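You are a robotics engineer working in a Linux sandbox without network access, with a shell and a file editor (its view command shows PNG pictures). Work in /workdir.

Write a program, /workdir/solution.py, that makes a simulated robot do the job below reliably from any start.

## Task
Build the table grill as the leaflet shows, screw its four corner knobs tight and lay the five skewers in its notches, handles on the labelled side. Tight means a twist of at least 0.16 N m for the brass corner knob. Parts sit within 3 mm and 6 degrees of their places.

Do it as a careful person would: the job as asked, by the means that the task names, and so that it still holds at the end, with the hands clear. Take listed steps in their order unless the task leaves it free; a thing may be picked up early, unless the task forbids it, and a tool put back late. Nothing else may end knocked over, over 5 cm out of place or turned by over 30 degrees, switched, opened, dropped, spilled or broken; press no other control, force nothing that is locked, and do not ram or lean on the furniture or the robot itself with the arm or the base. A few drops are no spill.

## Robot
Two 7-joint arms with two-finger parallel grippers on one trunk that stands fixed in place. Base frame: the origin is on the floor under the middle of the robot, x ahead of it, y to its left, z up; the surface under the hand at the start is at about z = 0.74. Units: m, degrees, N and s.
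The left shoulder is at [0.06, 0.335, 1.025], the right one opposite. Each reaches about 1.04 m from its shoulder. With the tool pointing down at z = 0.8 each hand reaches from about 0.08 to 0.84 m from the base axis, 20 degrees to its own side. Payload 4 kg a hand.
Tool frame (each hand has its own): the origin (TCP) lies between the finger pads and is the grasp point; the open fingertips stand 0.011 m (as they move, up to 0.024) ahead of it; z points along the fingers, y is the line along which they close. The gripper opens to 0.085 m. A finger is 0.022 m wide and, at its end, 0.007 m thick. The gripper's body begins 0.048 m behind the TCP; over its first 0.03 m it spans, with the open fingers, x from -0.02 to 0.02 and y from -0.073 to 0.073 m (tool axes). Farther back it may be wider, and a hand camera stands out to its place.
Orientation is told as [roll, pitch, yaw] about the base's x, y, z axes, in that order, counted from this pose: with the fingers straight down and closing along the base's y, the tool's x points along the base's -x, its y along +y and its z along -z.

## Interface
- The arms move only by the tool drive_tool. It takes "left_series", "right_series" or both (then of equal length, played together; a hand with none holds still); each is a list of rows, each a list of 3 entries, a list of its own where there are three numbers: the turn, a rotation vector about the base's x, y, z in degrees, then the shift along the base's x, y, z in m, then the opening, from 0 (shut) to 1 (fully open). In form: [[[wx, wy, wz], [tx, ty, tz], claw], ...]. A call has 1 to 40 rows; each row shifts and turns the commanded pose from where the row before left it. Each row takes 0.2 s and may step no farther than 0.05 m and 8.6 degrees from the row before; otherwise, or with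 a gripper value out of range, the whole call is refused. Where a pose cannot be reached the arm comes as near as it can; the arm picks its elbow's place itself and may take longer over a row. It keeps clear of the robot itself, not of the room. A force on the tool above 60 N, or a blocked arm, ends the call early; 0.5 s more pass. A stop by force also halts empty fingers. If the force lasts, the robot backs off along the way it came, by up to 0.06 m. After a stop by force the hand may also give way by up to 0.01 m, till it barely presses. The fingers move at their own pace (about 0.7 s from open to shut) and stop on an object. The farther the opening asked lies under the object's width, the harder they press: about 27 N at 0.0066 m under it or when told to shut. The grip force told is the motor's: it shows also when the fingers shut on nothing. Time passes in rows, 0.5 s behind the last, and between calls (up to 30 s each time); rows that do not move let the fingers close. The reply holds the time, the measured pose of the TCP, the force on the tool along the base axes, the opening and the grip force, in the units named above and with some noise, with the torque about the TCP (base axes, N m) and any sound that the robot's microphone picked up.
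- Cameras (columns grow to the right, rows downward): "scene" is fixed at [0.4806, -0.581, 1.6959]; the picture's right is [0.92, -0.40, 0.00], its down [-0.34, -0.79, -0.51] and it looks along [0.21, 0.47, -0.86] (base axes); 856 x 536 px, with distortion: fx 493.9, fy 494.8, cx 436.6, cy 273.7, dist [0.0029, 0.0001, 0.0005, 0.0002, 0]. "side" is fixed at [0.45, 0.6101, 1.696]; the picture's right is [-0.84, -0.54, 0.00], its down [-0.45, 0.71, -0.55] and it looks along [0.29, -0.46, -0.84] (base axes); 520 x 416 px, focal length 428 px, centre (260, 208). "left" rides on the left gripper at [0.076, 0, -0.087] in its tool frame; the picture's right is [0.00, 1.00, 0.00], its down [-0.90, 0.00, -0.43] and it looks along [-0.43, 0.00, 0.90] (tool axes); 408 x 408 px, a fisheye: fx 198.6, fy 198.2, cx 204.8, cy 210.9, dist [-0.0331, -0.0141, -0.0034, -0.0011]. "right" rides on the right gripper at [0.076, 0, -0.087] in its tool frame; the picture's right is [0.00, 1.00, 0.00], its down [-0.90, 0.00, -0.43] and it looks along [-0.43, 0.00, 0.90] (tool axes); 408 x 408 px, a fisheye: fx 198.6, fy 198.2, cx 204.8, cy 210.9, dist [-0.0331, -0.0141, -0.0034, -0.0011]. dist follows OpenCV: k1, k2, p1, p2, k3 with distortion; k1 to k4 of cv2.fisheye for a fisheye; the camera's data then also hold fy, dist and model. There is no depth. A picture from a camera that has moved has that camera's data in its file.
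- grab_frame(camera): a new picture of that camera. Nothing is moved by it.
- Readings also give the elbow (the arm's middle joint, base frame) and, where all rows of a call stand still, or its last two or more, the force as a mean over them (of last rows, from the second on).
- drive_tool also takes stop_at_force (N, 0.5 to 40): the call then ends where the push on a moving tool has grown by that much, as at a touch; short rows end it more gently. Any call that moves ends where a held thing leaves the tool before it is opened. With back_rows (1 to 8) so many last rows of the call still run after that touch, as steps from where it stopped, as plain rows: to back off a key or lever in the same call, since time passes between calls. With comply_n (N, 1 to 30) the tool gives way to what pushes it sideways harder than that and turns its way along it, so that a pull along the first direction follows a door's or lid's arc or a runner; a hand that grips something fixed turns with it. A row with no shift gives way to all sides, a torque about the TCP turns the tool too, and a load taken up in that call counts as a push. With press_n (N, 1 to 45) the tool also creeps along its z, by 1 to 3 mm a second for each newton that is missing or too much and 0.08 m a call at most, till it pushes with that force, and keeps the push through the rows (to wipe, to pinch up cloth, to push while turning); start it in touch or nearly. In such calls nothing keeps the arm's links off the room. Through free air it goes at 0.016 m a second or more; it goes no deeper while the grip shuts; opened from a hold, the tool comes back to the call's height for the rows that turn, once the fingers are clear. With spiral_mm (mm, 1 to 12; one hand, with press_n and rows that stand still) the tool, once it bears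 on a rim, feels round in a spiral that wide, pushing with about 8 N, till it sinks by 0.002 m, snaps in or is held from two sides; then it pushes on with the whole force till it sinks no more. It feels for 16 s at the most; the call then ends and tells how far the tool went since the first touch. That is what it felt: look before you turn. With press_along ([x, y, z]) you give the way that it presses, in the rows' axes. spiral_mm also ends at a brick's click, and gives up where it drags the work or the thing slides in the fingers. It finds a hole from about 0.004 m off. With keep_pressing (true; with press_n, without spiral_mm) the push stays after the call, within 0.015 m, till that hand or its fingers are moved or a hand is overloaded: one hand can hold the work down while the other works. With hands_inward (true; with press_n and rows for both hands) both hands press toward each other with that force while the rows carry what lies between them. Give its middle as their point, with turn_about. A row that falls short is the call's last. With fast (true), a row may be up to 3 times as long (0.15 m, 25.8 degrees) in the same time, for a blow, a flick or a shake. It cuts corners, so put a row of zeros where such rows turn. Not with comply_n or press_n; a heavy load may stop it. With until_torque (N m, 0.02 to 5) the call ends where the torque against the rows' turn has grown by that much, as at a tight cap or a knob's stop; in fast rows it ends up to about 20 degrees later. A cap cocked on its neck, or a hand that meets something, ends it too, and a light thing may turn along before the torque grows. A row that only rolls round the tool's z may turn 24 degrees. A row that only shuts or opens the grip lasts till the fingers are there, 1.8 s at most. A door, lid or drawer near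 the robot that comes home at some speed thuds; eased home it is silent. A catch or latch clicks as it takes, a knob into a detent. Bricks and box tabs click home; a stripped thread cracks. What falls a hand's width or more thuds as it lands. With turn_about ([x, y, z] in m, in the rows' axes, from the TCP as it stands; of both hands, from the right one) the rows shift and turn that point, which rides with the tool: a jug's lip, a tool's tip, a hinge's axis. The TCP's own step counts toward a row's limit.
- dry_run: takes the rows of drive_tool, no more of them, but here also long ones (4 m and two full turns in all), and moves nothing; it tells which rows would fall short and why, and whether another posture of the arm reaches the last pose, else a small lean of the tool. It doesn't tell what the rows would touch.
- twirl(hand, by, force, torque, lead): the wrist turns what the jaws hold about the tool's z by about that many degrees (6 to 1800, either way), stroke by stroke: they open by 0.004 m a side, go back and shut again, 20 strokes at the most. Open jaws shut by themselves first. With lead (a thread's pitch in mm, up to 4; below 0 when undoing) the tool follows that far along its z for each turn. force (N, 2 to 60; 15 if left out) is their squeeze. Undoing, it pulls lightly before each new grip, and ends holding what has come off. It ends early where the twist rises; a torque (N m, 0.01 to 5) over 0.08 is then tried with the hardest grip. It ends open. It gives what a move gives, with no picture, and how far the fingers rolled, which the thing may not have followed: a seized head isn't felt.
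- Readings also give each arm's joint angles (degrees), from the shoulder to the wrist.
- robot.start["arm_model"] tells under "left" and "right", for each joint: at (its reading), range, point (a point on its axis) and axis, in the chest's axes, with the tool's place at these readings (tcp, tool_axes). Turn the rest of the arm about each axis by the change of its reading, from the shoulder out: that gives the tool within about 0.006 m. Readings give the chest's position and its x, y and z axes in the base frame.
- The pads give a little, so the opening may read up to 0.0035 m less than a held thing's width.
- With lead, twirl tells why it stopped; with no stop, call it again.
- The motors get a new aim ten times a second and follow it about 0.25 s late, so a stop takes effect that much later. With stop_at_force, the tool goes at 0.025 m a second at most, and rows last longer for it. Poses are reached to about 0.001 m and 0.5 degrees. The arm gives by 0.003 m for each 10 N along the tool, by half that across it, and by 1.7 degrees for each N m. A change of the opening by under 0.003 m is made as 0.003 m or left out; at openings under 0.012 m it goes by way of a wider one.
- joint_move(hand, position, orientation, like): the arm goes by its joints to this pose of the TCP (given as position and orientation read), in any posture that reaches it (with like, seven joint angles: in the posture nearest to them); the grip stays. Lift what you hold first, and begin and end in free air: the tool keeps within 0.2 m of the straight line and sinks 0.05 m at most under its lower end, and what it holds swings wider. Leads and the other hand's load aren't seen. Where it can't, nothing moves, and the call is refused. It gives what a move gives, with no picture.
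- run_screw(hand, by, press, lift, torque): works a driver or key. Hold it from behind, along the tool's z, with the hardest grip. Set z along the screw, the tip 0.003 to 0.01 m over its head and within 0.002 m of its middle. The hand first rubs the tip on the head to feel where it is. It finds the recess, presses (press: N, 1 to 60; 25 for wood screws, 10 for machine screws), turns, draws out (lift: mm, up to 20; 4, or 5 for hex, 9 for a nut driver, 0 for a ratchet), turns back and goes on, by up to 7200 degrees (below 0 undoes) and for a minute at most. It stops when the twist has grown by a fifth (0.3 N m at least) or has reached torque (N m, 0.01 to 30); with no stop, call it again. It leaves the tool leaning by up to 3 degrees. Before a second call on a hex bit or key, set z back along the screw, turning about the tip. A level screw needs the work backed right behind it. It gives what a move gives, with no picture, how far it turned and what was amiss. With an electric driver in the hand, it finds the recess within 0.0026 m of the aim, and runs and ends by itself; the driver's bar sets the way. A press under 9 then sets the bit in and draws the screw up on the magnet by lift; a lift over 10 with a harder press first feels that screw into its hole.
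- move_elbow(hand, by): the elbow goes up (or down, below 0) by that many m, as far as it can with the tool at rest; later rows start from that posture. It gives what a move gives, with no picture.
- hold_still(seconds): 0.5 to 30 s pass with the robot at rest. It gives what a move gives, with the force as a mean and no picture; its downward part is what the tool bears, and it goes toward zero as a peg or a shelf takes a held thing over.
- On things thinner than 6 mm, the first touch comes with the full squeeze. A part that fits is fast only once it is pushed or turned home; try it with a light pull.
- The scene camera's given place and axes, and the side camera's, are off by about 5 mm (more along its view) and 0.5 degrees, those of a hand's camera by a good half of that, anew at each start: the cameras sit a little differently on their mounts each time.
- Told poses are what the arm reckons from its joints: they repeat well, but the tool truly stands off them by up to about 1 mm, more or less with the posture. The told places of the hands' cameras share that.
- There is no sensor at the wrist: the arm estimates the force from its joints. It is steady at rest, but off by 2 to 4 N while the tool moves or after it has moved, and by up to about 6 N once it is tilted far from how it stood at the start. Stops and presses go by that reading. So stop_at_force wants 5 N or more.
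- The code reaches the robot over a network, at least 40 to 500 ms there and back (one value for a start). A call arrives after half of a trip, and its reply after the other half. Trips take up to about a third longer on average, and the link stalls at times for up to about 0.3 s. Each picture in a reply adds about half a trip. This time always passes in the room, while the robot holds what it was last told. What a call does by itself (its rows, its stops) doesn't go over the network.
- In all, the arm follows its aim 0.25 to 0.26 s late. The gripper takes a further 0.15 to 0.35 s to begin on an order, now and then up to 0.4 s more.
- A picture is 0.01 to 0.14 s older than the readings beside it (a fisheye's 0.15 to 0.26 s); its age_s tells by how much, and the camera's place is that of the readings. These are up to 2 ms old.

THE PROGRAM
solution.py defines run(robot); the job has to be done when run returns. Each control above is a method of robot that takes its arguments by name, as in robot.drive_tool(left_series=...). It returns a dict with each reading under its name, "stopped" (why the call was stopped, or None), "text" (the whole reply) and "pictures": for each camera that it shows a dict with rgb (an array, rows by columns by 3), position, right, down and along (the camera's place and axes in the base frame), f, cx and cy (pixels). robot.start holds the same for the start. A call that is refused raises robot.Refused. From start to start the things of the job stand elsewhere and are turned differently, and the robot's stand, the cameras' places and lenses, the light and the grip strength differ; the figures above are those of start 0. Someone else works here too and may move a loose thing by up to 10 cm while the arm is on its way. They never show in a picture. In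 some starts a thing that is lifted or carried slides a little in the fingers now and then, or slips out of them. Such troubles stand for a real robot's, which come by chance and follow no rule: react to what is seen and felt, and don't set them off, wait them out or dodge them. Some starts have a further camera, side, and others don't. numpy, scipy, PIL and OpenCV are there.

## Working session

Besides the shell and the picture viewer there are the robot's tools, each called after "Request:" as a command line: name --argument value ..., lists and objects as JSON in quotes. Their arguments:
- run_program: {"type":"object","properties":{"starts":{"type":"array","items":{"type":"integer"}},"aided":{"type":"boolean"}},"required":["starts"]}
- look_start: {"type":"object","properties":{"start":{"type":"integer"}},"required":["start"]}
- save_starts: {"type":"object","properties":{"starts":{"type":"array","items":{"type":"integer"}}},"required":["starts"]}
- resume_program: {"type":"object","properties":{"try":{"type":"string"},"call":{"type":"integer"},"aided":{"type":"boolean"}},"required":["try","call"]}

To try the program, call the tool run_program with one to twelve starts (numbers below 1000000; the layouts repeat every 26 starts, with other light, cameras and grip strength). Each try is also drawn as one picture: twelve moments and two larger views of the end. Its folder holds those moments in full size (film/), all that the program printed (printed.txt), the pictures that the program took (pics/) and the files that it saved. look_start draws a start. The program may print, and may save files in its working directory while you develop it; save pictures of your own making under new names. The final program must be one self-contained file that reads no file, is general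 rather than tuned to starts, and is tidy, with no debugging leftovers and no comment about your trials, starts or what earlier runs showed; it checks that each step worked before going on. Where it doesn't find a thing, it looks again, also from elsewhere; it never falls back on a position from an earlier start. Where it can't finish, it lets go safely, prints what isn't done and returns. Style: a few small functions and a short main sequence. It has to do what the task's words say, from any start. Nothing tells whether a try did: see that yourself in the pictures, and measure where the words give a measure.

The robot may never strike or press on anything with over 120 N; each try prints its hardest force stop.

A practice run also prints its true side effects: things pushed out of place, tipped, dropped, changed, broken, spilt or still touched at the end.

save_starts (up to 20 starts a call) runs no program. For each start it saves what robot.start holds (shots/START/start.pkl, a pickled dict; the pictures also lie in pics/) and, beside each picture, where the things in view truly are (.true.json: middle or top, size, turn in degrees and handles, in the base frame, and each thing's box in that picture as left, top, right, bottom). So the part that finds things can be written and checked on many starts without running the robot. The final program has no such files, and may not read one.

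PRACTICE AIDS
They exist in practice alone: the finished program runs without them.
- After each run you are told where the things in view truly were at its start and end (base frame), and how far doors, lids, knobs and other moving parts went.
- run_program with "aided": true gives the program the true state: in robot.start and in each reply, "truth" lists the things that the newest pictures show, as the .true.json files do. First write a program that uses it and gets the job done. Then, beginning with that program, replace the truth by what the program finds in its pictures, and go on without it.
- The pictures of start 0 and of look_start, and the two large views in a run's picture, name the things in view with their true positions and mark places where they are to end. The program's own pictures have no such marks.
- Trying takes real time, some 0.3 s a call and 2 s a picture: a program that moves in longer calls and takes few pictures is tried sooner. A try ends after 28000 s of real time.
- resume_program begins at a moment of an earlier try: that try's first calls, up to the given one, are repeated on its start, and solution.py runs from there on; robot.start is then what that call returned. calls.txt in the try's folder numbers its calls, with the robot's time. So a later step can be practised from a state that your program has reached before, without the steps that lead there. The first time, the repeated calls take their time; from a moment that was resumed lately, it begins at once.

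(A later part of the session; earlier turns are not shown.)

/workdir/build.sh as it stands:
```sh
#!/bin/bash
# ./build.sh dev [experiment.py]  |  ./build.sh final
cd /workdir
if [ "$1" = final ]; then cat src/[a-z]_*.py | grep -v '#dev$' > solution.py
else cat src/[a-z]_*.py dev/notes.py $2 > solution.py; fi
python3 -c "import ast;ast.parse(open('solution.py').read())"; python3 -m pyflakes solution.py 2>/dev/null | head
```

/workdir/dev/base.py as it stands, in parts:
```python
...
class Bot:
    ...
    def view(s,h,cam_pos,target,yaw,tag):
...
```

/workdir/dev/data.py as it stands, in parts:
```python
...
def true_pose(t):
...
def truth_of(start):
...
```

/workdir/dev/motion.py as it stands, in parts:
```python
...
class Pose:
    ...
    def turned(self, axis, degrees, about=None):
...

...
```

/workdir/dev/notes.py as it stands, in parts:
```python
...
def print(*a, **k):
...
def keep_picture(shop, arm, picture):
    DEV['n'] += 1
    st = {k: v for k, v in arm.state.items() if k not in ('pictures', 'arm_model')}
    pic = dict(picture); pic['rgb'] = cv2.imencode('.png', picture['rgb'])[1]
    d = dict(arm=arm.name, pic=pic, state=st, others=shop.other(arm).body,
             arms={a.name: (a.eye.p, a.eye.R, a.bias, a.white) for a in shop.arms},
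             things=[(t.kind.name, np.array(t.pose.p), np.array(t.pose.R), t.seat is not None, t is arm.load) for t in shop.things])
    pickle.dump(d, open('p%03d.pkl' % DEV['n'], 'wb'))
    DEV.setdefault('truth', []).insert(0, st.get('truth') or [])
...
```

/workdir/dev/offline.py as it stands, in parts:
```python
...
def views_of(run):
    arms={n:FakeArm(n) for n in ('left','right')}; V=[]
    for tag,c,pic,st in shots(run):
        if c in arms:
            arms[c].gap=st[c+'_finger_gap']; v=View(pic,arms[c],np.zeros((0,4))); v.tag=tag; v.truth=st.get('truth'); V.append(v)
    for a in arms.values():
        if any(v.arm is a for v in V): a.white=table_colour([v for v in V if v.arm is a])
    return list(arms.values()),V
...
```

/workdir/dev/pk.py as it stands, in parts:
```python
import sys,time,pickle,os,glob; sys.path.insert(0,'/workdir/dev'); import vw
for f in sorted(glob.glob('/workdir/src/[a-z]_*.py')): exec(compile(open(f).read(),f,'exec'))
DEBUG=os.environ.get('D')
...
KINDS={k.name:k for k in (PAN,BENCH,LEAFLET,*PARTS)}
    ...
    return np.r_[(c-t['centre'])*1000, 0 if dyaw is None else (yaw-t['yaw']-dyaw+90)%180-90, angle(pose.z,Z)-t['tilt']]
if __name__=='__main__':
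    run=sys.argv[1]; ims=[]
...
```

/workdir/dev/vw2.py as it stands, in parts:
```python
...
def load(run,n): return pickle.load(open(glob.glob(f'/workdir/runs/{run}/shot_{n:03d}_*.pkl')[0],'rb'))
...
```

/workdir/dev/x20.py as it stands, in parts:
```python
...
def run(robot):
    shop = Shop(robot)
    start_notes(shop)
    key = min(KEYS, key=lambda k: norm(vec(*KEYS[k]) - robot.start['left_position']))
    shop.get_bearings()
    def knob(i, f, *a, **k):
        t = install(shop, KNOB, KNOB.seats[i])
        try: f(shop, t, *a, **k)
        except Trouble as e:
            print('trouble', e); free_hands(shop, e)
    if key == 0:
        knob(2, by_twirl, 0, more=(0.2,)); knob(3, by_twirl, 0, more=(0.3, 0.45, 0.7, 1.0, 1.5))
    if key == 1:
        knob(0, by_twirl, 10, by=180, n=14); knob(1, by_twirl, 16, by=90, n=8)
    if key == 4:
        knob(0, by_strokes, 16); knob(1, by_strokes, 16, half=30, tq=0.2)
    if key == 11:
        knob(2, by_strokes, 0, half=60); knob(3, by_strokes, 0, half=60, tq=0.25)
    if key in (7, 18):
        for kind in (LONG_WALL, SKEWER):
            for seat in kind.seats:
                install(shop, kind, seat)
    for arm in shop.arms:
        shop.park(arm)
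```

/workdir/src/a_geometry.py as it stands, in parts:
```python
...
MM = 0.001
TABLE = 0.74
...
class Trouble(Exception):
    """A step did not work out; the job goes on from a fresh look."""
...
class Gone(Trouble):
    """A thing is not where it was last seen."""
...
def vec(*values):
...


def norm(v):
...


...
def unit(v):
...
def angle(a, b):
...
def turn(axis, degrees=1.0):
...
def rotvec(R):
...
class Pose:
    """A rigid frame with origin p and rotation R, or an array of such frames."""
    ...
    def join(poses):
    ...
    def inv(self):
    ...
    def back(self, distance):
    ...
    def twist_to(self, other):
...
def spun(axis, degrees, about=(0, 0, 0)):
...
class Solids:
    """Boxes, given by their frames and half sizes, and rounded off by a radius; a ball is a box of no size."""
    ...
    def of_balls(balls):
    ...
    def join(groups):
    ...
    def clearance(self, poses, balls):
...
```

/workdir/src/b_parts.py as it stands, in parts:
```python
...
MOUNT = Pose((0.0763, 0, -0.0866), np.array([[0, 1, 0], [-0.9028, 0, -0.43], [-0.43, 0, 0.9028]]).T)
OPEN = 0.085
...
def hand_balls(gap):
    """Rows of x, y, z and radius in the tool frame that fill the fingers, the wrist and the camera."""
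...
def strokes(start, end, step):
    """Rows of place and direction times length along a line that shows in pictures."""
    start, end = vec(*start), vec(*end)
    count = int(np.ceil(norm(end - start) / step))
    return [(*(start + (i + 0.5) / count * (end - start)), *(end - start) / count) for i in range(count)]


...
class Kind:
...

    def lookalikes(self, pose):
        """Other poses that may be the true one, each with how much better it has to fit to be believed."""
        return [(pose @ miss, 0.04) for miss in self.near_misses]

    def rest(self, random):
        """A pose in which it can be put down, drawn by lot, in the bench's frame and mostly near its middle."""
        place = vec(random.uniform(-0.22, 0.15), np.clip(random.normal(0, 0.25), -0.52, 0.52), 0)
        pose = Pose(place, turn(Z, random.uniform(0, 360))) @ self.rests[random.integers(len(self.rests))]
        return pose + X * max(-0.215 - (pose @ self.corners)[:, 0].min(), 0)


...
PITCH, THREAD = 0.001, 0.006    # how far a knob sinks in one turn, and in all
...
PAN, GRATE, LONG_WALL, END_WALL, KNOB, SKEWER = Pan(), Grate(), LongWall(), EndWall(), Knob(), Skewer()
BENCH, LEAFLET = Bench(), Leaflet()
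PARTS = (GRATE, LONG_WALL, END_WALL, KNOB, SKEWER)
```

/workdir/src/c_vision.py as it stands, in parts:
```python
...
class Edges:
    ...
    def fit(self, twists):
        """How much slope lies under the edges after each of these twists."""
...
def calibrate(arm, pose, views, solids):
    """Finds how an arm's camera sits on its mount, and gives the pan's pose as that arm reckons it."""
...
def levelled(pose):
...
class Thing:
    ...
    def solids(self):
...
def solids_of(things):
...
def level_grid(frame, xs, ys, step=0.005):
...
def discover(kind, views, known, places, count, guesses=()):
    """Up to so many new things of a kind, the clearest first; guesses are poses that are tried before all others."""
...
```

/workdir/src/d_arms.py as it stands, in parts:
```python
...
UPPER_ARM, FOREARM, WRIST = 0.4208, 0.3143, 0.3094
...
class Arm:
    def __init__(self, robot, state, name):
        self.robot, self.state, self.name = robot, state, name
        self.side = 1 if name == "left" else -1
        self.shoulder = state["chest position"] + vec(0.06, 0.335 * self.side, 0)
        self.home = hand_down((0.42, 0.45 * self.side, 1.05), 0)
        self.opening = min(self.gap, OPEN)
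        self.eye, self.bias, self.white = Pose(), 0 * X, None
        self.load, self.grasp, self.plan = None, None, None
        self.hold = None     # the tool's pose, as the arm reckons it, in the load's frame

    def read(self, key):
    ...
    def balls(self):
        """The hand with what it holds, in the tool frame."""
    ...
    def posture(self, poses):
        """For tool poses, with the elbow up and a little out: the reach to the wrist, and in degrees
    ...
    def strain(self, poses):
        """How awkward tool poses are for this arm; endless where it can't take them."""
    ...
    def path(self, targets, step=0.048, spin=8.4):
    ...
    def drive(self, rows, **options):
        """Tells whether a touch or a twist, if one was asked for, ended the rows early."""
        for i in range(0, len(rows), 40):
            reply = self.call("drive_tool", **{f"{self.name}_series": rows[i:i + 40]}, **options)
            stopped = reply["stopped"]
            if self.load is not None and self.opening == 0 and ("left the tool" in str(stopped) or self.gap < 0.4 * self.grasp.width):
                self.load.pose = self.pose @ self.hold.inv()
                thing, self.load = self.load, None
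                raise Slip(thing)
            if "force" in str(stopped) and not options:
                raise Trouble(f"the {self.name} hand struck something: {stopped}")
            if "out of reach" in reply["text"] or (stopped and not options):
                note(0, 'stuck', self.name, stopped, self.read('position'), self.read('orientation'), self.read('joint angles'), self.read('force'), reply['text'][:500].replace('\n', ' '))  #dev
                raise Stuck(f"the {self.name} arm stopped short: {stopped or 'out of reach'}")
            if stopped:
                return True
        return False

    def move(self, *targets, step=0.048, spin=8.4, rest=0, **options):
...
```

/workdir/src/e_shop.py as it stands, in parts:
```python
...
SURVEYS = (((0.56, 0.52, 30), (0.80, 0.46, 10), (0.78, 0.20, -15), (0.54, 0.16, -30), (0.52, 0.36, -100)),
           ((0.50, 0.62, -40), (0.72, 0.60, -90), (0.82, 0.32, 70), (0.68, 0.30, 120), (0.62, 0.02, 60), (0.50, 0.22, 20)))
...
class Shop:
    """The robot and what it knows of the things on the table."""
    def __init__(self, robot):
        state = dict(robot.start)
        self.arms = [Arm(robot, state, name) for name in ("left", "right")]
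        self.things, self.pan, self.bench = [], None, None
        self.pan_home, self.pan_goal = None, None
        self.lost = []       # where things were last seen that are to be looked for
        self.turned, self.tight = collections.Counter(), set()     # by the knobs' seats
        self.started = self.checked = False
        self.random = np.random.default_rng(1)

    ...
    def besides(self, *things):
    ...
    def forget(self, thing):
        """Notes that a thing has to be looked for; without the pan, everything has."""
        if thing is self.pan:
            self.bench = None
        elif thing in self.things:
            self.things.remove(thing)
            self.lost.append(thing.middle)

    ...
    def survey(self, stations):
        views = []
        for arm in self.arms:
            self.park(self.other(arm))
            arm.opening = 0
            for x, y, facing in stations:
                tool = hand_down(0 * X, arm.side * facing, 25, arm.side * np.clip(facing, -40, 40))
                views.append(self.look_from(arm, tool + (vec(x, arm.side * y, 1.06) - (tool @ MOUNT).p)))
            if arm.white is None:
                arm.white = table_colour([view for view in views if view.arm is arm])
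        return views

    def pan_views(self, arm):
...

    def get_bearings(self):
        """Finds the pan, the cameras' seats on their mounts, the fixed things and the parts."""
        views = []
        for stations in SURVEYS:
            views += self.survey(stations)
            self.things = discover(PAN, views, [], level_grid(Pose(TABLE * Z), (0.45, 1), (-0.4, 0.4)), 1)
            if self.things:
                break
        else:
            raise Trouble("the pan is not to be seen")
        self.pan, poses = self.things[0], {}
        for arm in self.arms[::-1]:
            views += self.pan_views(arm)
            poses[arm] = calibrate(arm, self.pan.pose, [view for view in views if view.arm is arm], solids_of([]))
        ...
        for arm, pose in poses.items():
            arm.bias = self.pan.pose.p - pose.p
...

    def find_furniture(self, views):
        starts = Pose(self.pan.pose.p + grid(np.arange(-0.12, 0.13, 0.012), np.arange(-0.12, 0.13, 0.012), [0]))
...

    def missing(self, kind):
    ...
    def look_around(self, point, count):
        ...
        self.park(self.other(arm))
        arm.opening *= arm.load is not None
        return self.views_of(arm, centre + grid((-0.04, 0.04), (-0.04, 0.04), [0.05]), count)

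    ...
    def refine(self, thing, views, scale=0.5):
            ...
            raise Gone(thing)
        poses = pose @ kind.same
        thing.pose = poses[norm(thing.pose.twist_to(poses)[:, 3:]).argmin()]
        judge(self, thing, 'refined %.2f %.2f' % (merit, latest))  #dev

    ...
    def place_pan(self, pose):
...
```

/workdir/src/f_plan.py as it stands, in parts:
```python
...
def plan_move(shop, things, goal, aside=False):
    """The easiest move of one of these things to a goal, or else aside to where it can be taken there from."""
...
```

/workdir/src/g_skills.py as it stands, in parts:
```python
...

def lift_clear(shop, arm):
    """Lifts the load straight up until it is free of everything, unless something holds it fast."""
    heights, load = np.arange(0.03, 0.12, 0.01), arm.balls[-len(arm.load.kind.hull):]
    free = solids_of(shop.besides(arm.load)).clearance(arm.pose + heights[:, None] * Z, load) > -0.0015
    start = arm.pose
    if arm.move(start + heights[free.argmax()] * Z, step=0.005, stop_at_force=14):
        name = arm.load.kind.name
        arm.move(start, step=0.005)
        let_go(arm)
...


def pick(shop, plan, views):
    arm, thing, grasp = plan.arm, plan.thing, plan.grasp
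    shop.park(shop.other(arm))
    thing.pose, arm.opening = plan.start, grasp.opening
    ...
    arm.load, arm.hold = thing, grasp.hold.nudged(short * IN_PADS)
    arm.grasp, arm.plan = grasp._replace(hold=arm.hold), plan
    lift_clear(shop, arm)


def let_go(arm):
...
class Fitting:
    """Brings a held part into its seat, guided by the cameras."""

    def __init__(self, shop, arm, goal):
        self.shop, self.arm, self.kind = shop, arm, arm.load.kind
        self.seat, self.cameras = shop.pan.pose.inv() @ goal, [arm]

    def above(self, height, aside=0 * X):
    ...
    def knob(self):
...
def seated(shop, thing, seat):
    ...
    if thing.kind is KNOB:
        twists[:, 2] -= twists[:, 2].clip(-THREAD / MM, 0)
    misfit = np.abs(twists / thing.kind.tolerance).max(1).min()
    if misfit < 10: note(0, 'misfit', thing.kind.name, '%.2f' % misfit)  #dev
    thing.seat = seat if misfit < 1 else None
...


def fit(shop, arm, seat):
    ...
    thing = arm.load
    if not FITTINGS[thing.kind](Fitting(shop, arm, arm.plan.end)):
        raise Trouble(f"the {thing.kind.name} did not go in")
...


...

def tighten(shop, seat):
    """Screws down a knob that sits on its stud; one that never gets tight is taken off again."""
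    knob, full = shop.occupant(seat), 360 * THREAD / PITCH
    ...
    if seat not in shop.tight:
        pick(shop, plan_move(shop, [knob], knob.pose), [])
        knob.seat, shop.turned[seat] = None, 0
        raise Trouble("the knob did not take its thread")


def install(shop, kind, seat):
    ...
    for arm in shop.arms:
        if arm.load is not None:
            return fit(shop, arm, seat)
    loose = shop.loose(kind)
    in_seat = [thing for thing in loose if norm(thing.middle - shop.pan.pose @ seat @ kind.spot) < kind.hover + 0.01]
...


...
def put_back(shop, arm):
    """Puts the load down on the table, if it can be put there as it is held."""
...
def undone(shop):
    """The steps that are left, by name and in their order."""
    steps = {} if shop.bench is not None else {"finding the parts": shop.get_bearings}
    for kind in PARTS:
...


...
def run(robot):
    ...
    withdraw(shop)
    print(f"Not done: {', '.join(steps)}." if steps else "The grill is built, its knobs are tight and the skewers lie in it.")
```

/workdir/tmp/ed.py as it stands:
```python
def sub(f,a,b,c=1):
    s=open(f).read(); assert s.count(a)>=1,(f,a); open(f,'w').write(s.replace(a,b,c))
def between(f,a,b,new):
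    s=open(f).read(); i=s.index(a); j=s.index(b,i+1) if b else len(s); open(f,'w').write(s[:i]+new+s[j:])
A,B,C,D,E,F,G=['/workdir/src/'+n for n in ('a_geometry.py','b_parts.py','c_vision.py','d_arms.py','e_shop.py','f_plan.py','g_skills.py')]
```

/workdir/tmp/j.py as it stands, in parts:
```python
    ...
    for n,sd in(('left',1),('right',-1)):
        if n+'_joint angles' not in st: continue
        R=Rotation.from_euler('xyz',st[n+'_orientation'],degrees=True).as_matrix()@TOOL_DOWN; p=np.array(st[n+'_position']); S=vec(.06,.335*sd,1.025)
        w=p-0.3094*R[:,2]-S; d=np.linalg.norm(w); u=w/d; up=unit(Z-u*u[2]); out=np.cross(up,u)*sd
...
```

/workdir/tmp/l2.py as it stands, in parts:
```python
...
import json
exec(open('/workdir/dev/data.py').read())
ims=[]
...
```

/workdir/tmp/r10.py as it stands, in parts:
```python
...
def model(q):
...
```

```bash
cd /workdir/tmp && cat > e29.py <<'EOF'
from ed import *
between(G,'def lift_clear','def pick(','''def lift_clear(shop, arm):
    """Lifts the load straight up, until it is free of everything if the arm can."""
    poses = arm.pose + np.arange(0.03, 0.12, 0.01)[:, None] * Z
    gaps = solids_of(shop.besides(arm.load)).clearance(poses, arm.balls[-len(arm.load.kind.hull):])
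    arm.move(poses[((gaps > 0.002) & np.isfinite(arm.strain(poses))).argmax()], step=0.005)


''')
sub(G,"grasp._replace(hold=arm.hold), plan\n    lift_clear(shop, arm)\n","grasp._replace(hold=arm.hold), plan\n")
sub(G,"        pick(shop, plan, views)\n        if plan.final:","        pick(shop, plan, views)\n        lift_clear(shop, plan.arm)\n        if plan.final:")
sub(G,'''        pick(shop, plan_move(shop, [knob], knob.pose), [])
        knob.seat, shop.turned[seat] = None, 0
        raise Trouble("the knob did not take its thread")
''','''        take_off(shop, knob)
        raise Trouble("the knob did not get tight")
''')
sub(G,'''def tighten(shop, seat):
    """Screws down a knob that sits on its stud; one that never gets tight is taken off again."""''','''def take_off(shop, knob):
    """Lifts a knob off its stud, unless it has taken the thread."""
    plan = plan_move(shop, [knob], knob.pose)
    pick(shop, plan, [])
    if plan.arm.move(plan.arm.pose + 0.02 * Z, step=0.005, stop_at_force=8):
        return let_go(plan.arm)
    shop.turned[knob.seat], knob.seat = 0, None


def tighten(shop, seat):
    """Screws down a knob that sits on its stud."""''')
sub(G,'''        twists[:, 2] -= twists[:, 2].clip(-THREAD / MM, 0)
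''','''        twists[:, 2] -= twists[:, 2].clip(-THREAD / MM, 0)
        twists *= (0.5, 0.5, 0.5, 0, 0, 0) if shop.turned[seat] else 1
''')
sub(G,'''    def __init__(self, shop, arm, goal):
        self.shop, self.arm, self.kind = shop, arm, arm.load.kind
        self.seat, self.cameras = shop.pan.pose.inv() @ goal, [arm]
''','''    def __init__(self, shop, arm, seat):
        self.shop, self.arm, self.kind, self.cameras = shop, arm, arm.load.kind, [arm]
        self.seat = self.kind.like(seat, shop.pan.pose.inv() @ arm.plan.end)
''')
sub(G,"Fitting(shop, arm, arm.plan.end)","Fitting(shop, arm, seat)")
sub(B,"    def lookalikes(self, pose):\n        \"\"\"Other poses",'''    def like(self, pose, model):
        """Of the poses that are as good as one, that which is turned most like a model."""
        poses = pose @ self.same
        return poses[norm(model.twist_to(poses)[:, 3:]).argmin()]

    def lookalikes(self, pose):
        """Other poses''')
sub(E,'''        poses = pose @ kind.same
        thing.pose = poses[norm(thing.pose.twist_to(poses)[:, 3:]).argmin()]
''','''        thing.pose = kind.like(pose, thing.pose)
''')
sub(G,'''        if arm.load is not None:
            return fit(shop, arm, seat)
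''','''        if arm.load is not None:
            return fit(shop, arm, seat) if arm.plan.final else put_back(shop, arm)
''')
sub(E,"        arm.opening *= arm.load is not None\n","        arm.opening = 0\n")
sub(E,"            self.bench = None\n        elif","            self.oriented = False\n        elif")
sub(E,"; without the pan, everything has.",".")
sub(E,"        self.started = self.checked = False\n","        self.oriented = self.started = self.checked = False\n")
sub(G,"{} if shop.bench is not None else","{} if shop.oriented else")
between(E,'    def get_bearings','    def find_furniture','''    def find_pan(self):
        """Finds the pan, and by it the cameras' seats on their mounts; gives the views that it has taken."""
        views = []
        for stations in SURVEYS:
            views += self.survey(stations)
            if found := discover(PAN, views, [], level_grid(Pose(TABLE * Z), (0.45, 1), (-0.4, 0.4)), 1):
                break
        else:
            raise Trouble("the pan is not to be seen")
        if self.pan is None:
            self.things, self.pan = found, found[0]
        self.place_pan(found[0].pose)
        poses, others = {}, solids_of(self.besides(self.pan))
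        for arm in self.arms[::-1]:
            views += self.pan_views(arm)
            poses[arm] = calibrate(arm, self.pan.pose, [view for view in views if view.arm is arm], others)
        self.place_pan(levelled(Pose(*(np.mean([getattr(p, part) for p in poses.values()], axis=0) for part in "pR"))))
        for arm, pose in poses.items():
            arm.bias = arm.bias + self.pan.pose.p - pose.p
        return views

    def get_bearings(self):
        views = self.find_pan()
        if self.bench is None:
            self.pan_home = self.pan_goal = self.pan.pose
            self.find_furniture(views)
        self.find_parts(views)
        if any(self.missing(kind) for kind in PARTS):
            self.find_parts(views + self.survey(SURVEYS[1]))
        self.oriented = True

''')
EOF
python3 e29.py && cd .. && ./build.sh dev && cat > dev/fake.py <<'EOF'
"""Kinematic stand-in for the robot: tests planning and flow on the true layouts."""
import sys; sys.path.insert(0,'/workdir/dev')
from pk import *
import pk
exec(open('/workdir/dev/data.py').read())
import json
class Fake:
    class Refused(Exception): pass
    def __init__(s,start,truth):
        s.start={k:v for k,v in pickle.load(open(f'/workdir/shots/{start%26}/start.pkl','rb')).items() if k not in('pictures','arm_model','truth')}
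        s.state=dict(s.start); s.start['chest position']=s.state['chest position']=np.array(s.start['chest position'])
        s.arms={n:Arm(s,s.state,n) for n in('left','right')}; s.true=truth; s.held={}; s.hits={}; s.turn=collections.Counter(); s.hook=None
        for a in s.arms.values(): s.put(a,a.pose)
    def put(s,a,pose):
        n=a.name; s.state[n+'_position']=np.array(pose.p); s.state[n+'_orientation']=Rotation.from_matrix(pose.R@turn(Y,180)).as_euler('xyz',degrees=True)
        reach,bend,roll,twist=a.posture(pose); s.state[n+'_joint angles']=[0,0,0,0,0,0,a.side*float(twist)]
        way=unit(pose.back(WRIST).p-a.shoulder); hinge=unit(np.cross(Z+0.2*a.side*Y,way)); L=min(reach,0.734); ah=(UPPER_ARM**2-FOREARM**2+L*L)/(2*L)
        s.state[n+'_elbow']=a.shoulder+ah*way+np.sqrt(max(UPPER_ARM**2-ah*ah,0))*np.cross(way,hinge)
        if n in s.held:
            t,h=s.held[n]; new=pose@h.inv()
            if t.kind is PAN:
                if n=='left':
                    step=levelled(new)@t.pose.inv()
                    for o in s.true:
                        if o is t or o.seat: o.pose=step@o.pose
            elif not t.seat: t.pose=new
        return reach,bend
    def check(s,a):
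        mine=s.held.get(a.name,(None,))[0]; pose=a.pose; balls=hand_balls(round(a.gap,3))
        for t in s.true:
            if t is mine or (mine is not None and mine.kind is PAN and t.seat): continue
            g=t.solids.gaps(pose,balls).min(initial=1)
            if g<-0.0025 and not(t.kind is KNOB and norm(t.middle-pose.p)<0.02): s.hit('hand',a,t,g)
            if mine is not None and not mine.seat and t.kind is not BENCH and not(mine.kind is KNOB and t.kind is PAN):
                g=t.solids.gaps(mine.pose,mine.kind.hull).min(initial=1)
                if g<-0.0046: s.hit(mine.kind.name,a,t,g)
        o=s.arms['right' if a.name=='left' else 'left']; g=Solids.of_balls(o.body).gaps(Pose(),a.body).min(initial=1)
        if g<0.0: s.hit('arm',a,Thing(PAN,Pose()),g)
    def hit(s,what,a,t,g):
        k=(what,a.name,t.kind.name,int(s.state['time']//30)*30); s.hits[k]=min(s.hits.get(k,0),round(g*1000,1))
    def grip(s,a,opening):
        n=a.name
        if opening>0:
            if n in s.held: s.release(s.held.pop(n)[0])
            s.state[n+'_finger_gap']=opening; return
        if n in s.held or a.gap==0: return
        s.state[n+'_finger_gap']=0.0
        for t in s.true:
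            if t.kind is PAN:
                if min(norm(t.pose.inv()@a.pose.p-(-0.0618,y,0.108)) for y in(-.127,.127))<0.004: s.held[n]=(t,t.pose.inv()@a.pose); s.state[n+'_finger_gap']=0.0156
            elif t.kind in PARTS and norm(t.middle-a.pose.p)<0.2:
                tw=((t.pose@t.kind.same)[:,None]@t.kind.picks); tw=Pose.join([tw]).twist_to(a.pose)
                d=norm(tw*((1,1,1,.3,.3,.3) if not(t.kind is KNOB and t.seat) else (1,1,.3,0,0,0))); i,g=divmod(d.argmin(),len(t.kind.grasps))
                if d.min()<6:
                    gr=t.kind.grasps[g]; s.state[n+'_finger_gap']=gr.width
                    if not(t.kind is KNOB and t.seat): t.seat=None; s.held[n]=(t,t.kind.same[i]@gr.hold)
                    else: s.held[n]=(t,Pose())
                    return
    def release(s,t):
        pan=[o for o in s.true if o.kind is PAN][0]
        for seat in t.kind.seats:
            if not t.seat and norm((pan.pose@seat).p-t.pose.p)<0.005: t.pose=t.kind.like(pan.pose@seat,t.pose); t.seat=True
        if not t.seat and t.kind is not PAN: t.pose=t.pose+Z*(TABLE-(t.pose@t.kind.corners)[:,2].min()) if t.kind is not SKEWER else t.pose+0.0015*Z
    def reply(s,stopped=None,text=''):
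        return dict(s.state,stopped=stopped,text=text)
    def drive_tool(s,left_series=None,right_series=None,fast=False,until_torque=None,**o):
        S={n:r for n,r in(('left',left_series),('right',right_series)) if r}; text=''
        for i in range(len(next(iter(S.values())))):
            s.state['time']+=0.2
            for n,rows in S.items():
                w,t,c=rows[i]; a=s.arms[n]
                assert len(rows)<=40 and norm(vec(*w))<=8.6*(1+2*fast) and norm(vec(*t))<=0.05*(1+2*fast),(w,t)
                s.grip(a,c*OPEN); new=Pose(a.pose.p+t,turn(vec(*w))@a.pose.R); reach,bend,_,tw=a.posture(new)
                if reach>0.7345 or bend>117 or abs(tw)>178: note(0,'FAKE reach %.3f bend %.0f twist %.0f'%(reach,bend,tw)); return s.reply(None,'out of reach')
                s.put(a,new)
                k=s.held.get(n,(None,))[0]
                if k is not None and k.kind is KNOB and k.seat:
                    s.turn[k]-=w[2]
                    if s.turn[k]>2130: return s.reply('the twist rose')
                elif i%2==0 or i==len(rows)-1: s.check(a)
                if s.hook and s.hook(s,a): return s.reply('the held thing left the tool')
        s.state['time']+=1.0
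        return s.reply()
    def twirl(s,hand,**o):
        k=min((t for t in s.true if t.kind is KNOB),key=lambda t:norm(t.middle-s.arms[hand].pose.p))
        if s.turn[k]>2130 and k.pose.p[2]>0.855: k.pose=k.pose+-0.006*Z
        return s.reply('rose' if s.turn[k]>2130 else None)
    def move_elbow(s,**o): return s.reply()
    def joint_move(s,hand,position,orientation,like):
        s.put(s.arms[hand],Pose(position,Rotation.from_euler('xyz',orientation,degrees=True).as_matrix()@turn(Y,180))); return s.reply()
LOG=[]
def note(level,*a):
    line='%5.0f c%3.0f '%(R.state['time'],time.process_time()-T0)+' '.join(map(str,a))
    if level==0: LOG.append(line)
    if DEBUG and level<=int(DEBUG): sys.stdout.write(line+'\n')
pk.note=note; pk.start_notes=lambda shop:None; pk.knob_truth=lambda *a:''; pk.print=lambda *a:note(0,'!!',*a)
class V:
    def __init__(s,arm): s.arm=arm; s.camera=arm.pose@MOUNT; s.correction=Pose()
def nearest(thing): return min((t for t in R.true if t.kind is thing.kind),key=lambda t:norm(t.middle-thing.middle))
def find_parts(self,views,places=None):
    for t in R.true:
        if t.kind in PARTS and self.missing(t.kind) and all(norm(o.middle-t.middle)>0.008 for o in self.things if o.kind is t.kind): self.things.append(Thing(t.kind,t.pose))
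def find_pan(self):
    self.survey(SURVEYS[0]); self.pan=Thing(PAN,[t for t in R.true if t.kind is PAN][0].pose); self.things=[self.pan]
    for arm in self.arms[::-1]: self.pan_views(arm)
    return []
def find_furniture(self,views):
    self.things+=[Thing(t.kind,t.pose) for t in R.true if t.kind in(BENCH,LEAFLET)]; self.bench=self.things[1]
def refine(self,thing,views,scale=0.5):
    t=nearest(thing)
    if norm(t.middle-thing.middle)>0.015: raise Gone(thing)
    thing.pose=thing.kind.like(t.pose,thing.pose)
def see_load(self,arm,views,scale=1):
    arm.load.pose=arm.load.kind.like(R.held[arm.name][0].pose,arm.load.pose); arm.hold=arm.load.pose.inv()@arm.pose
Shop.find_parts,Shop.find_pan,Shop.find_furniture,Shop.refine,Shop.see_load=find_parts,find_pan,find_furniture,refine,see_load
Shop.look=lambda self,arm:V(arm); Shop.register=lambda self,views:self.place_pan(nearest(self.pan).pose); pk.table_colour=lambda v:1
FULL=pickle.load(open('/workdir/tmp/layouts.pkl','rb'))
def world(start):
    return [Thing(KINDS[n],Pose(p,Rm)) for n,p,Rm in FULL[start%26]]
def play(start,change=None,hook=None):
    global R,T0
    T0=time.process_time(); LOG.clear(); truth=world(start)
    if change: change(truth)
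    R=Fake(start,truth); R.hook=hook; run(R)
    ok=sum(bool(t.seat) for t in truth)==15 and sum(v>2130 for v in R.turn.values())==4
    plans=[l for l in LOG if ' plan ' in l]; bad=[l for l in LOG if '!! While' in l or 'FAKE' in l or 'Not done' in l]
    cost=[float(l.split(' True ')[0].split()[-1]) for l in plans if ' True ' in l]
    out='%d %s t%.0f c%.0f relays %d slides %d maxcost %.1f'%(start,'ok' if ok else 'FAILED',R.state['time'],time.process_time()-T0,sum(' False ' in l for l in plans)//2,sum(' slide ' in l for l in LOG),max(cost,default=0))
    sys.stdout.write(out+(' HITS %s'%R.hits if R.hits else '')+''.join('\n      '+l[:150] for l in bad[:6])+'\n'); sys.stdout.flush()
    return ok
if __name__=='__main__':
    for s in map(int,sys.argv[1].split(',')): play(s)
EOF
cat > tmp/lay.py <<'EOF'
import sys; sys.path.insert(0,'/workdir/dev')
from pk import *
exec(open('/workdir/dev/data.py').read())
import json
for s in range(26):
    names=collections.Counter(); seen={}
    for c in ('scene','side','left','right'):
        try: d=json.load(open(f'/workdir/shots/{s}/pics/000_{c}.true.json'))
        except FileNotFoundError: continue
        for t in d['things']: seen[(t['name'],tuple(t['centre']))]=t
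    print(s,dict(collections.Counter(k for k,p in truth_of(s))),[(t['name'][:10],t['centre'],t['yaw'],t['tilt']) for t in seen.values() if true_pose(t) is None or 'skewer' in t['name'] and t['tilt']>5])
EOF
python3 tmp/lay.py | cut -c1-330
```

```text
0 {'long wall': 2, 'end wall': 2, 'grate': 2, 'skewer': 5, 'knob': 4, 'pan': 1} []
1 {'long wall': 2, 'end wall': 2, 'grate': 2, 'skewer': 5, 'knob': 4, 'pan': 1} []
2 {'long wall': 2, 'end wall': 2, 'grate': 2, 'skewer': 5, 'knob': 4, 'pan': 1} [('dark-handl', [0.749, -0.244, 0.745], -6.0, 90)]
3 {'long wall': 2, 'end wall': 2, 'grate': 2, 'skewer': 5, 'knob': 4, 'pan': 1} [('dark-handl', [0.758, -0.062, 0.758], 86.0, 8)]
4 {'long wall': 2, 'end wall': 2, 'grate': 2, 'skewer': 5, 'knob': 4, 'pan': 1} []
5 {'long wall': 2, 'end wall': 2, 'grate': 2, 'skewer': 5, 'knob': 4, 'pan': 1} []
6 {'long wall': 2, 'end wall': 2, 'grate': 2, 'skewer': 5, 'knob': 4, 'pan': 1} []
7 {'long wall': 2, 'end wall': 2, 'grate': 2, 'skewer': 5, 'knob': 4, 'pan': 1} []
8 {'long wall': 2, 'end wall': 2, 'grate': 2, 'skewer': 5, 'knob': 4, 'pan': 1} []
9 {'long wall': 2, 'end wall': 2, 'grate': 2, 'skewer': 5, 'knob': 4, 'pan': 1} [('dark-handl', [0.779, -0.301, 0.761], -74.0, 10)]
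10 {'long wall': 2, 'end wall': 2, 'grate': 2, 'skewer': 5, 'knob': 4, 'pan': 1} []
11 {'long wall': 2, 'end wall': 2, 'grate': 2, 'skewer': 5, 'knob': 4, 'pan': 1} []
12 {'long wall': 2, 'end wall': 2, 'grate': 2, 'skewer': 5, 'knob': 4, 'pan': 1} []
13 {'long wall': 2, 'end wall': 2, 'grate': 2, 'skewer': 5, 'knob': 4, 'pan': 1} [('dark-handl', [0.754, -0.164, 0.759], -105.0, 6)]
14 {'long wall': 2, 'end wall': 2, 'grate': 2, 'skewer': 5, 'knob': 4, 'pan': 1} []
15 {'long wall': 2, 'end wall': 2, 'grate': 2, 'skewer': 5, 'knob': 4, 'pan': 1} []
16 {'long wall': 2, 'end wall': 2, 'grate': 2, 'skewer': 5, 'knob': 4, 'pan': 1} []
17 {'long wall': 2, 'end wall': 2, 'grate': 2, 'skewer': 5, 'knob': 4, 'pan': 1} []
18 {'long wall': 2, 'end wall': 2, 'grate': 2, 'skewer': 5, 'knob': 4, 'pan': 1} []
19 {'long wall': 2, 'end wall': 2, 'grate': 2, 'skewer': 5, 'knob': 4, 'pan': 1} []
20 {'long wall': 2, 'end wall': 2, 'grate': 2, 'skewer': 5, 'knob': 4, 'pan': 1} []
21 {'long wall': 2, 'end wall': 2, 'grate': 2, 'skewer': 5, 'knob': 4, 'pan': 1} []
22 {'long wall': 2, 'end wall': 2, 'grate': 2, 'skewer': 5, 'knob': 4, 'pan': 1} []
23 {'long wall': 2, 'end wall': 2, 'grate': 2, 'skewer': 5, 'knob': 4, 'pan': 1} []
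24 {'long wall': 2, 'end wall': 2, 'grate': 2, 'skewer': 5, 'knob': 4, 'pan': 1} []
25 {'long wall': 2, 'end wall': 2, 'grate': 2, 'skewer': 5, 'knob': 4, 'pan': 1} []
```

```bash
cd /workdir && cat > tmp/lay.py <<'EOF'
import sys; sys.path.insert(0,'/workdir/dev')
from pk import *
exec(open('/workdir/dev/data.py').read())
FULL=[]
for s in range(26):
    T=truth_of(s); pan=[p for k,p in T if k=='pan'][0]; pan=Pose(pan.p); T=[('pan',pan)]+[(k,p) for k,p in T if k!='pan']
    try: found=pickle.load(open(f'/workdir/tmp/found_{s}.pkl','rb'))
    except FileNotFoundError: found=[]
    T+=[('bench',pan),('leaflet',([p for k,p in found if k=='leaflet']+[pan@Pose((0.16,0,0.003))@LEAFLET.upright])[0])]
    for i,(k,p) in enumerate(T):
        if k=='skewer':
            f=[q for n,q in found if n=='skewer' and norm(q.p-p.p)<0.008]
            if f and angle(f[0].x,p.x)>4: print(s,'use found',f[0].x*100,p.x*100); T[i]=(k,f[0])
            elif s==9 and abs(p.p[0]-0.779)<0.002: T[i]=(k,p@spun(Y,-10)); print(s,(T[i][1]@SKEWER.spot)*1000)
    FULL.append([(k,np.array(p.p),turn(rotvec(p.R))) for k,p in T])
pickle.dump(FULL,open('/workdir/tmp/layouts.pkl','wb'))
EOF
python3 tmp/lay.py; D=0 timeout 500 python3 dev/fake.py 2 | cut -c1-200
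```

```text
2 use found [ 99.4  -10.88  -1.16] [10.45 99.41 -2.97]
3 use found [-98.76   6.85 -14.12] [-99.76   6.98   0.  ]
9 [ 689.07 -326.79  744.5 ]
   69 c  3 plan skewer right 9.4 False [ 654. -234.  747.] lean 12 slant 0 [ 608. -570.  745.]
   78 c  5 plan skewer right 9.4 False [ 654. -234.  747.] lean 12 slant 0 [ 607. -572.  745.]
   99 c  6 plan grate left 1.1 True [600. 364. 746.] lean 20 slant 0 
  108 c  6 plan grate left 1.1 True [600. 364. 746.] lean 20 slant 0 
  140 c  7 misfit grate 0.00
  140 c  7 plan grate left 0.4 True [761. 347. 746.] lean 10 slant 0 
  146 c  7 plan grate left 0.4 True [761. 347. 746.] lean 10 slant 0 
  176 c  8 misfit grate 0.00
  176 c  9 plan long wall right 3.7 True [670. 145. 778.] lean 44 slant 0 
  187 c  9 plan long wall right 3.7 True [670. 145. 778.] lean 44 slant 0 
  239 c 10 misfit long wall 0.00
  239 c 11 plan long wall left 0.7 True [670. 197. 778.] lean 11 slant 0 
  249 c 11 plan long wall left 0.7 True [670. 197. 778.] lean 11 slant 0 
  297 c 12 misfit long wall 0.00
  297 c 13 plan end wall right 0.5 True [ 555. -145.  778.] lean 15 slant 0 
  306 c 13 plan end wall right 0.5 True [ 555. -145.  778.] lean 15 slant 0 
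  356 c 14 misfit end wall 0.00
  356 c 14 plan end wall left 0.6 True [555.  15. 778.] lean 15 slant 0 
  365 c 15 plan end wall left 0.6 True [555.  15. 778.] lean 15 slant 0 
  415 c 15 misfit end wall 0.00
  415 c 16 plan knob left 1.2 True [597.  13. 752.] lean 16 slant 0 
  422 c 16 plan knob left 1.2 True [597.  13. 752.] lean 16 slant 0 
  458 c 17 misfit knob 0.00
  458 c 17 tighten left 45 16
  635 c 18 turned 2130
  636 c 18 plan knob right 1.1 True [ 542. -269.  752.] lean 16 slant 0 
  647 c 19 plan knob right 1.1 True [ 542. -269.  752.] lean 16 slant 0 
  685 c 19 misfit knob 0.00
  685 c 19 tighten right 45 16
  862 c 20 turned 2130
  863 c 20 plan knob right 0.8 True [ 561. -527.  752.] lean 10 slant 0 
  870 c 21 plan knob right 0.8 True [ 561. -527.  752.] lean 10 slant 0 
  904 c 21 misfit knob 0.00
  904 c 21 tighten left 60 0
 1058 c 22 turned 2137
 1059 c 22 plan knob right 0.6 True [ 713. -575.  752.] lean 5 slant 0 
 1069 c 23 plan knob right 0.6 True [ 713. -575.  752.] lean 5 slant 0 
 1103 c 23 misfit knob 0.00
 1103 c 23 tighten right 60 0
 1253 c 24 turned 2137
 1254 c 24 plan skewer right 0.3 True [ 605. -365.  760.] lean 0 slant 0 
 1260 c 24 plan skewer right 0.3 True [ 605. -365.  760.] lean 0 slant 0 
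 1297 c 25 misfit skewer 0.00
 1297 c 25 plan skewer right 0.2 True [ 605. -409.  760.] lean 0 slant 0 
 1305 c 25 plan skewer right 0.2 True [ 605. -409.  760.] lean 0 slant 0 
 1343 c 26 misfit skewer 0.00
 1343 c 26 plan skewer right 1.5 True [ 501. -243.  748.] lean 12 slant 0 
 1349 c 26 plan skewer right 1.5 True [ 501. -243.  748.] lean 12 slant 0 
 1388 c 27 misfit skewer 0.00
 1388 c 27 plan skewer right 2.0 True [ 518. -606.  746.] lean 12 slant 0 
 1397 c 27 plan skewer right 1.3 True [ 518. -606.  748.] lean 12 slant 0 
 1432 c 28 misfit skewer 0.00
 1432 c 29 plan skewer right 4.8 False [ 814. -446.  760.] lean 12 slant 0 [ 544. -585.  745.]
 1438 c 29 plan skewer right 5.0 False [ 814. -446.  760.] lean 12 slant 0 [529.  93. 745.]
 1459 c 30 plan skewer left 2.1 True [556. 184. 746.] lean 12 slant 0 
 1469 c 30 plan skewer left 1.4 True [556. 184. 748.] lean 12 slant 0 
 1506 c 31 misfit skewer 0.00
 1516 c 33 misfit skewer 0.00
 1516 c 33 misfit skewer 0.00
 1516 c 33 misfit skewer 0.00
 1516 c 33 misfit knob 0.00
 1516 c 33 misfit knob 0.00
 1529 c 35 misfit skewer 0.00
 1529 c 35 misfit skewer 0.00
 1529 c 35 misfit skewer 0.00
 1529 c 35 misfit knob 0.00
 1529 c 35 misfit knob 0.00
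 1532 c 35 !! The grill is built, its knobs are tight and the skewers lie in it.
2 ok t1532 c35 relays 2 slides 0 maxcost 3.7
```

```bash
cd /workdir && python3 - <<'EOF'
import sys; sys.path.insert(0,'tmp')
from ed import *
sub(B,"np.clip(random.normal(0, 0.25), -0.52, 0.52)","np.clip(random.normal(0, 0.22), -0.47, 0.47)")
sub(B,"max(-0.215 - (pose","max(-0.21 - (pose")
EOF
(timeout 570 python3 dev/fake.py 0,1,3,4,5,6,7,8,9,10,11,12 > tmp/o1 2>&1 & timeout 570 python3 dev/fake.py 13,14,15,16,17,18,19,20,21,22,23,24,25 > tmp/o2 2>&1; wait); cat tmp/o1 tmp/o2 | cut -c1-400
```

```text
0 FAILED t1032 c20 relays 0 slides 0 maxcost 5.3
       1029 c 18 !! While fitting knob 4: no way to move the knob.
       1029 c 18 !! While fitting knob 4: no way to move the knob.
       1029 c 18 !! While fitting knob 4: no way to move the knob.
       1029 c 19 !! While fitting knob 4: no way to move the knob.
       1029 c 19 !! While fitting knob 4: no way to move the knob.
       1029 c 19 !! While fitting knob 4: no way to move the knob.
1 ok t1476 c37 relays 0 slides 0 maxcost 5.8
3 ok t1540 c32 relays 1 slides 0 maxcost 5.9
4 ok t1485 c32 relays 0 slides 0 maxcost 5.4
5 ok t1468 c32 relays 0 slides 0 maxcost 5.4
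6 FAILED t1400 c22 relays 0 slides 0 maxcost 5.7
       1397 c 21 !! While fitting skewer 5: no way to move the skewer.
       1397 c 21 !! While fitting skewer 5: no way to move the skewer.
       1397 c 21 !! While fitting skewer 5: no way to move the skewer.
       1397 c 21 !! While fitting skewer 5: no way to move the skewer.
       1397 c 21 !! While fitting skewer 5: no way to move the skewer.
       1397 c 21 !! While fitting skewer 5: no way to move the skewer.
7 ok t1723 c33 relays 2 slides 1 maxcost 3.4
        400 c 12 !! While fitting end wall 2: no way to move the end wall.
        400 c 13 !! While fitting end wall 2: no way to move the end wall.
8 ok t1543 c33 relays 2 slides 0 maxcost 5.3
9 ok t1510 c34 relays 1 slides 0 maxcost 5.4 HITS {('skewer', 'right', 'leaflet', 60): np.float64(-8.2)}
10 ok t1740 c55 relays 3 slides 1 maxcost 2.4
11 ok t1505 c38 relays 1 slides 0 maxcost 5.7
12 ok t1479 c43 relays 0 slides 0 maxcost 5.4
13 ok t1546 c31 relays 1 slides 0 maxcost 5.4
14 ok t1514 c32 relays 0 slides 0 maxcost 6.4
15 FAILED t323 c19 relays 0 slides 0 maxcost 6.2
        319 c  9 !! While fitting end wall 2: no way to move the end wall.
        319 c 10 !! While fitting end wall 2: no way to move the end wall.
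        319 c 10 !! While fitting end wall 2: no way to move the end wall.
        319 c 12 !! While fitting end wall 2: no way to move the end wall.
        319 c 13 !! While fitting end wall 2: no way to move the end wall.
        319 c 13 !! While fitting end wall 2: no way to move the end wall.
16 FAILED t1488 c35 relays 2 slides 0 maxcost 5.5
       1484 c 35 !! While fitting skewer 5: no way to move the skewer.
       1484 c 35 !! While fitting skewer 5: no way to move the skewer.
       1484 c 35 !! While fitting skewer 5: no way to move the skewer.
       1484 c 35 !! While fitting skewer 5: no way to move the skewer.
       1484 c 35 !! While fitting skewer 5: no way to move the skewer.
       1484 c 35 !! While fitting skewer 5: no way to move the skewer.
17 ok t1570 c36 relays 1 slides 0 maxcost 6.0 HITS {('hand', 'right', 'end wall', 630): np.float64(-3.3)}
18 ok t1508 c39 relays 1 slides 0 maxcost 5.8 HITS {('end wall', 'right', 'knob', 270): np.float64(-13.2)}
19 FAILED t1404 c22 relays 0 slides 0 maxcost 5.7
       1400 c 22 !! While fitting skewer 5: no way to move the skewer.
       1400 c 22 !! While fitting skewer 5: no way to move the skewer.
       1400 c 22 !! While fitting skewer 5: no way to move the skewer.
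       1400 c 22 !! While fitting skewer 5: no way to move the skewer.
       1400 c 22 !! While fitting skewer 5: no way to move the skewer.
       1400 c 22 !! While fitting skewer 5: no way to move the skewer.
20 FAILED t1431 c30 relays 1 slides 0 maxcost 5.8
       1428 c 30 !! While fitting skewer 5: no way to move the skewer.
       1428 c 30 !! While fitting skewer 5: no way to move the skewer.
       1428 c 30 !! While fitting skewer 5: no way to move the skewer.
       1428 c 30 !! While fitting skewer 5: no way to move the skewer.
       1428 c 30 !! While fitting skewer 5: no way to move the skewer.
       1428 c 30 !! While fitting skewer 5: no way to move the skewer.
21 ok t1472 c33 relays 0 slides 0 maxcost 5.4
22 ok t1580 c48 relays 3 slides 0 maxcost 5.4
23 ok t1517 c38 relays 1 slides 0 maxcost 5.3 HITS {('skewer', 'left', 'end wall', 1410): np.float64(-4.8)}
       1426 c 30 !! While fitting skewer 5: no clear way for the left arm.
       1428 c 32 !! While fitting skewer 5: no clear way for the left arm.
24 FAILED t155 c20 relays 0 slides 12 maxcost 4.0
        152 c  6 !! While fitting long wall 1: no way to move the end wall.
        152 c  8 !! While fitting long wall 1: no way to move the end wall.
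        152 c  9 !! While fitting long wall 1: no way to move the end wall.
        152 c 11 !! While fitting long wall 1: no way to move the end wall.
        152 c 12 !! While fitting long wall 1: no way to move the end wall.
        152 c 13 !! While fitting long wall 1: no way to move the end wall.
25 FAILED t329 c22 relays 0 slides 0 maxcost 6.0
        325 c  9 !! While fitting end wall 2: no way to move the end wall.
        325 c 10 !! While fitting end wall 2: no way to move the end wall.
        325 c 11 !! While fitting end wall 2: no way to move the end wall.
        325 c 12 !! While fitting end wall 2: no way to move the end wall.
        325 c 14 !! While fitting end wall 2: no way to move the end wall.
        325 c 15 !! While fitting end wall 2: no way to move the end wall.
```

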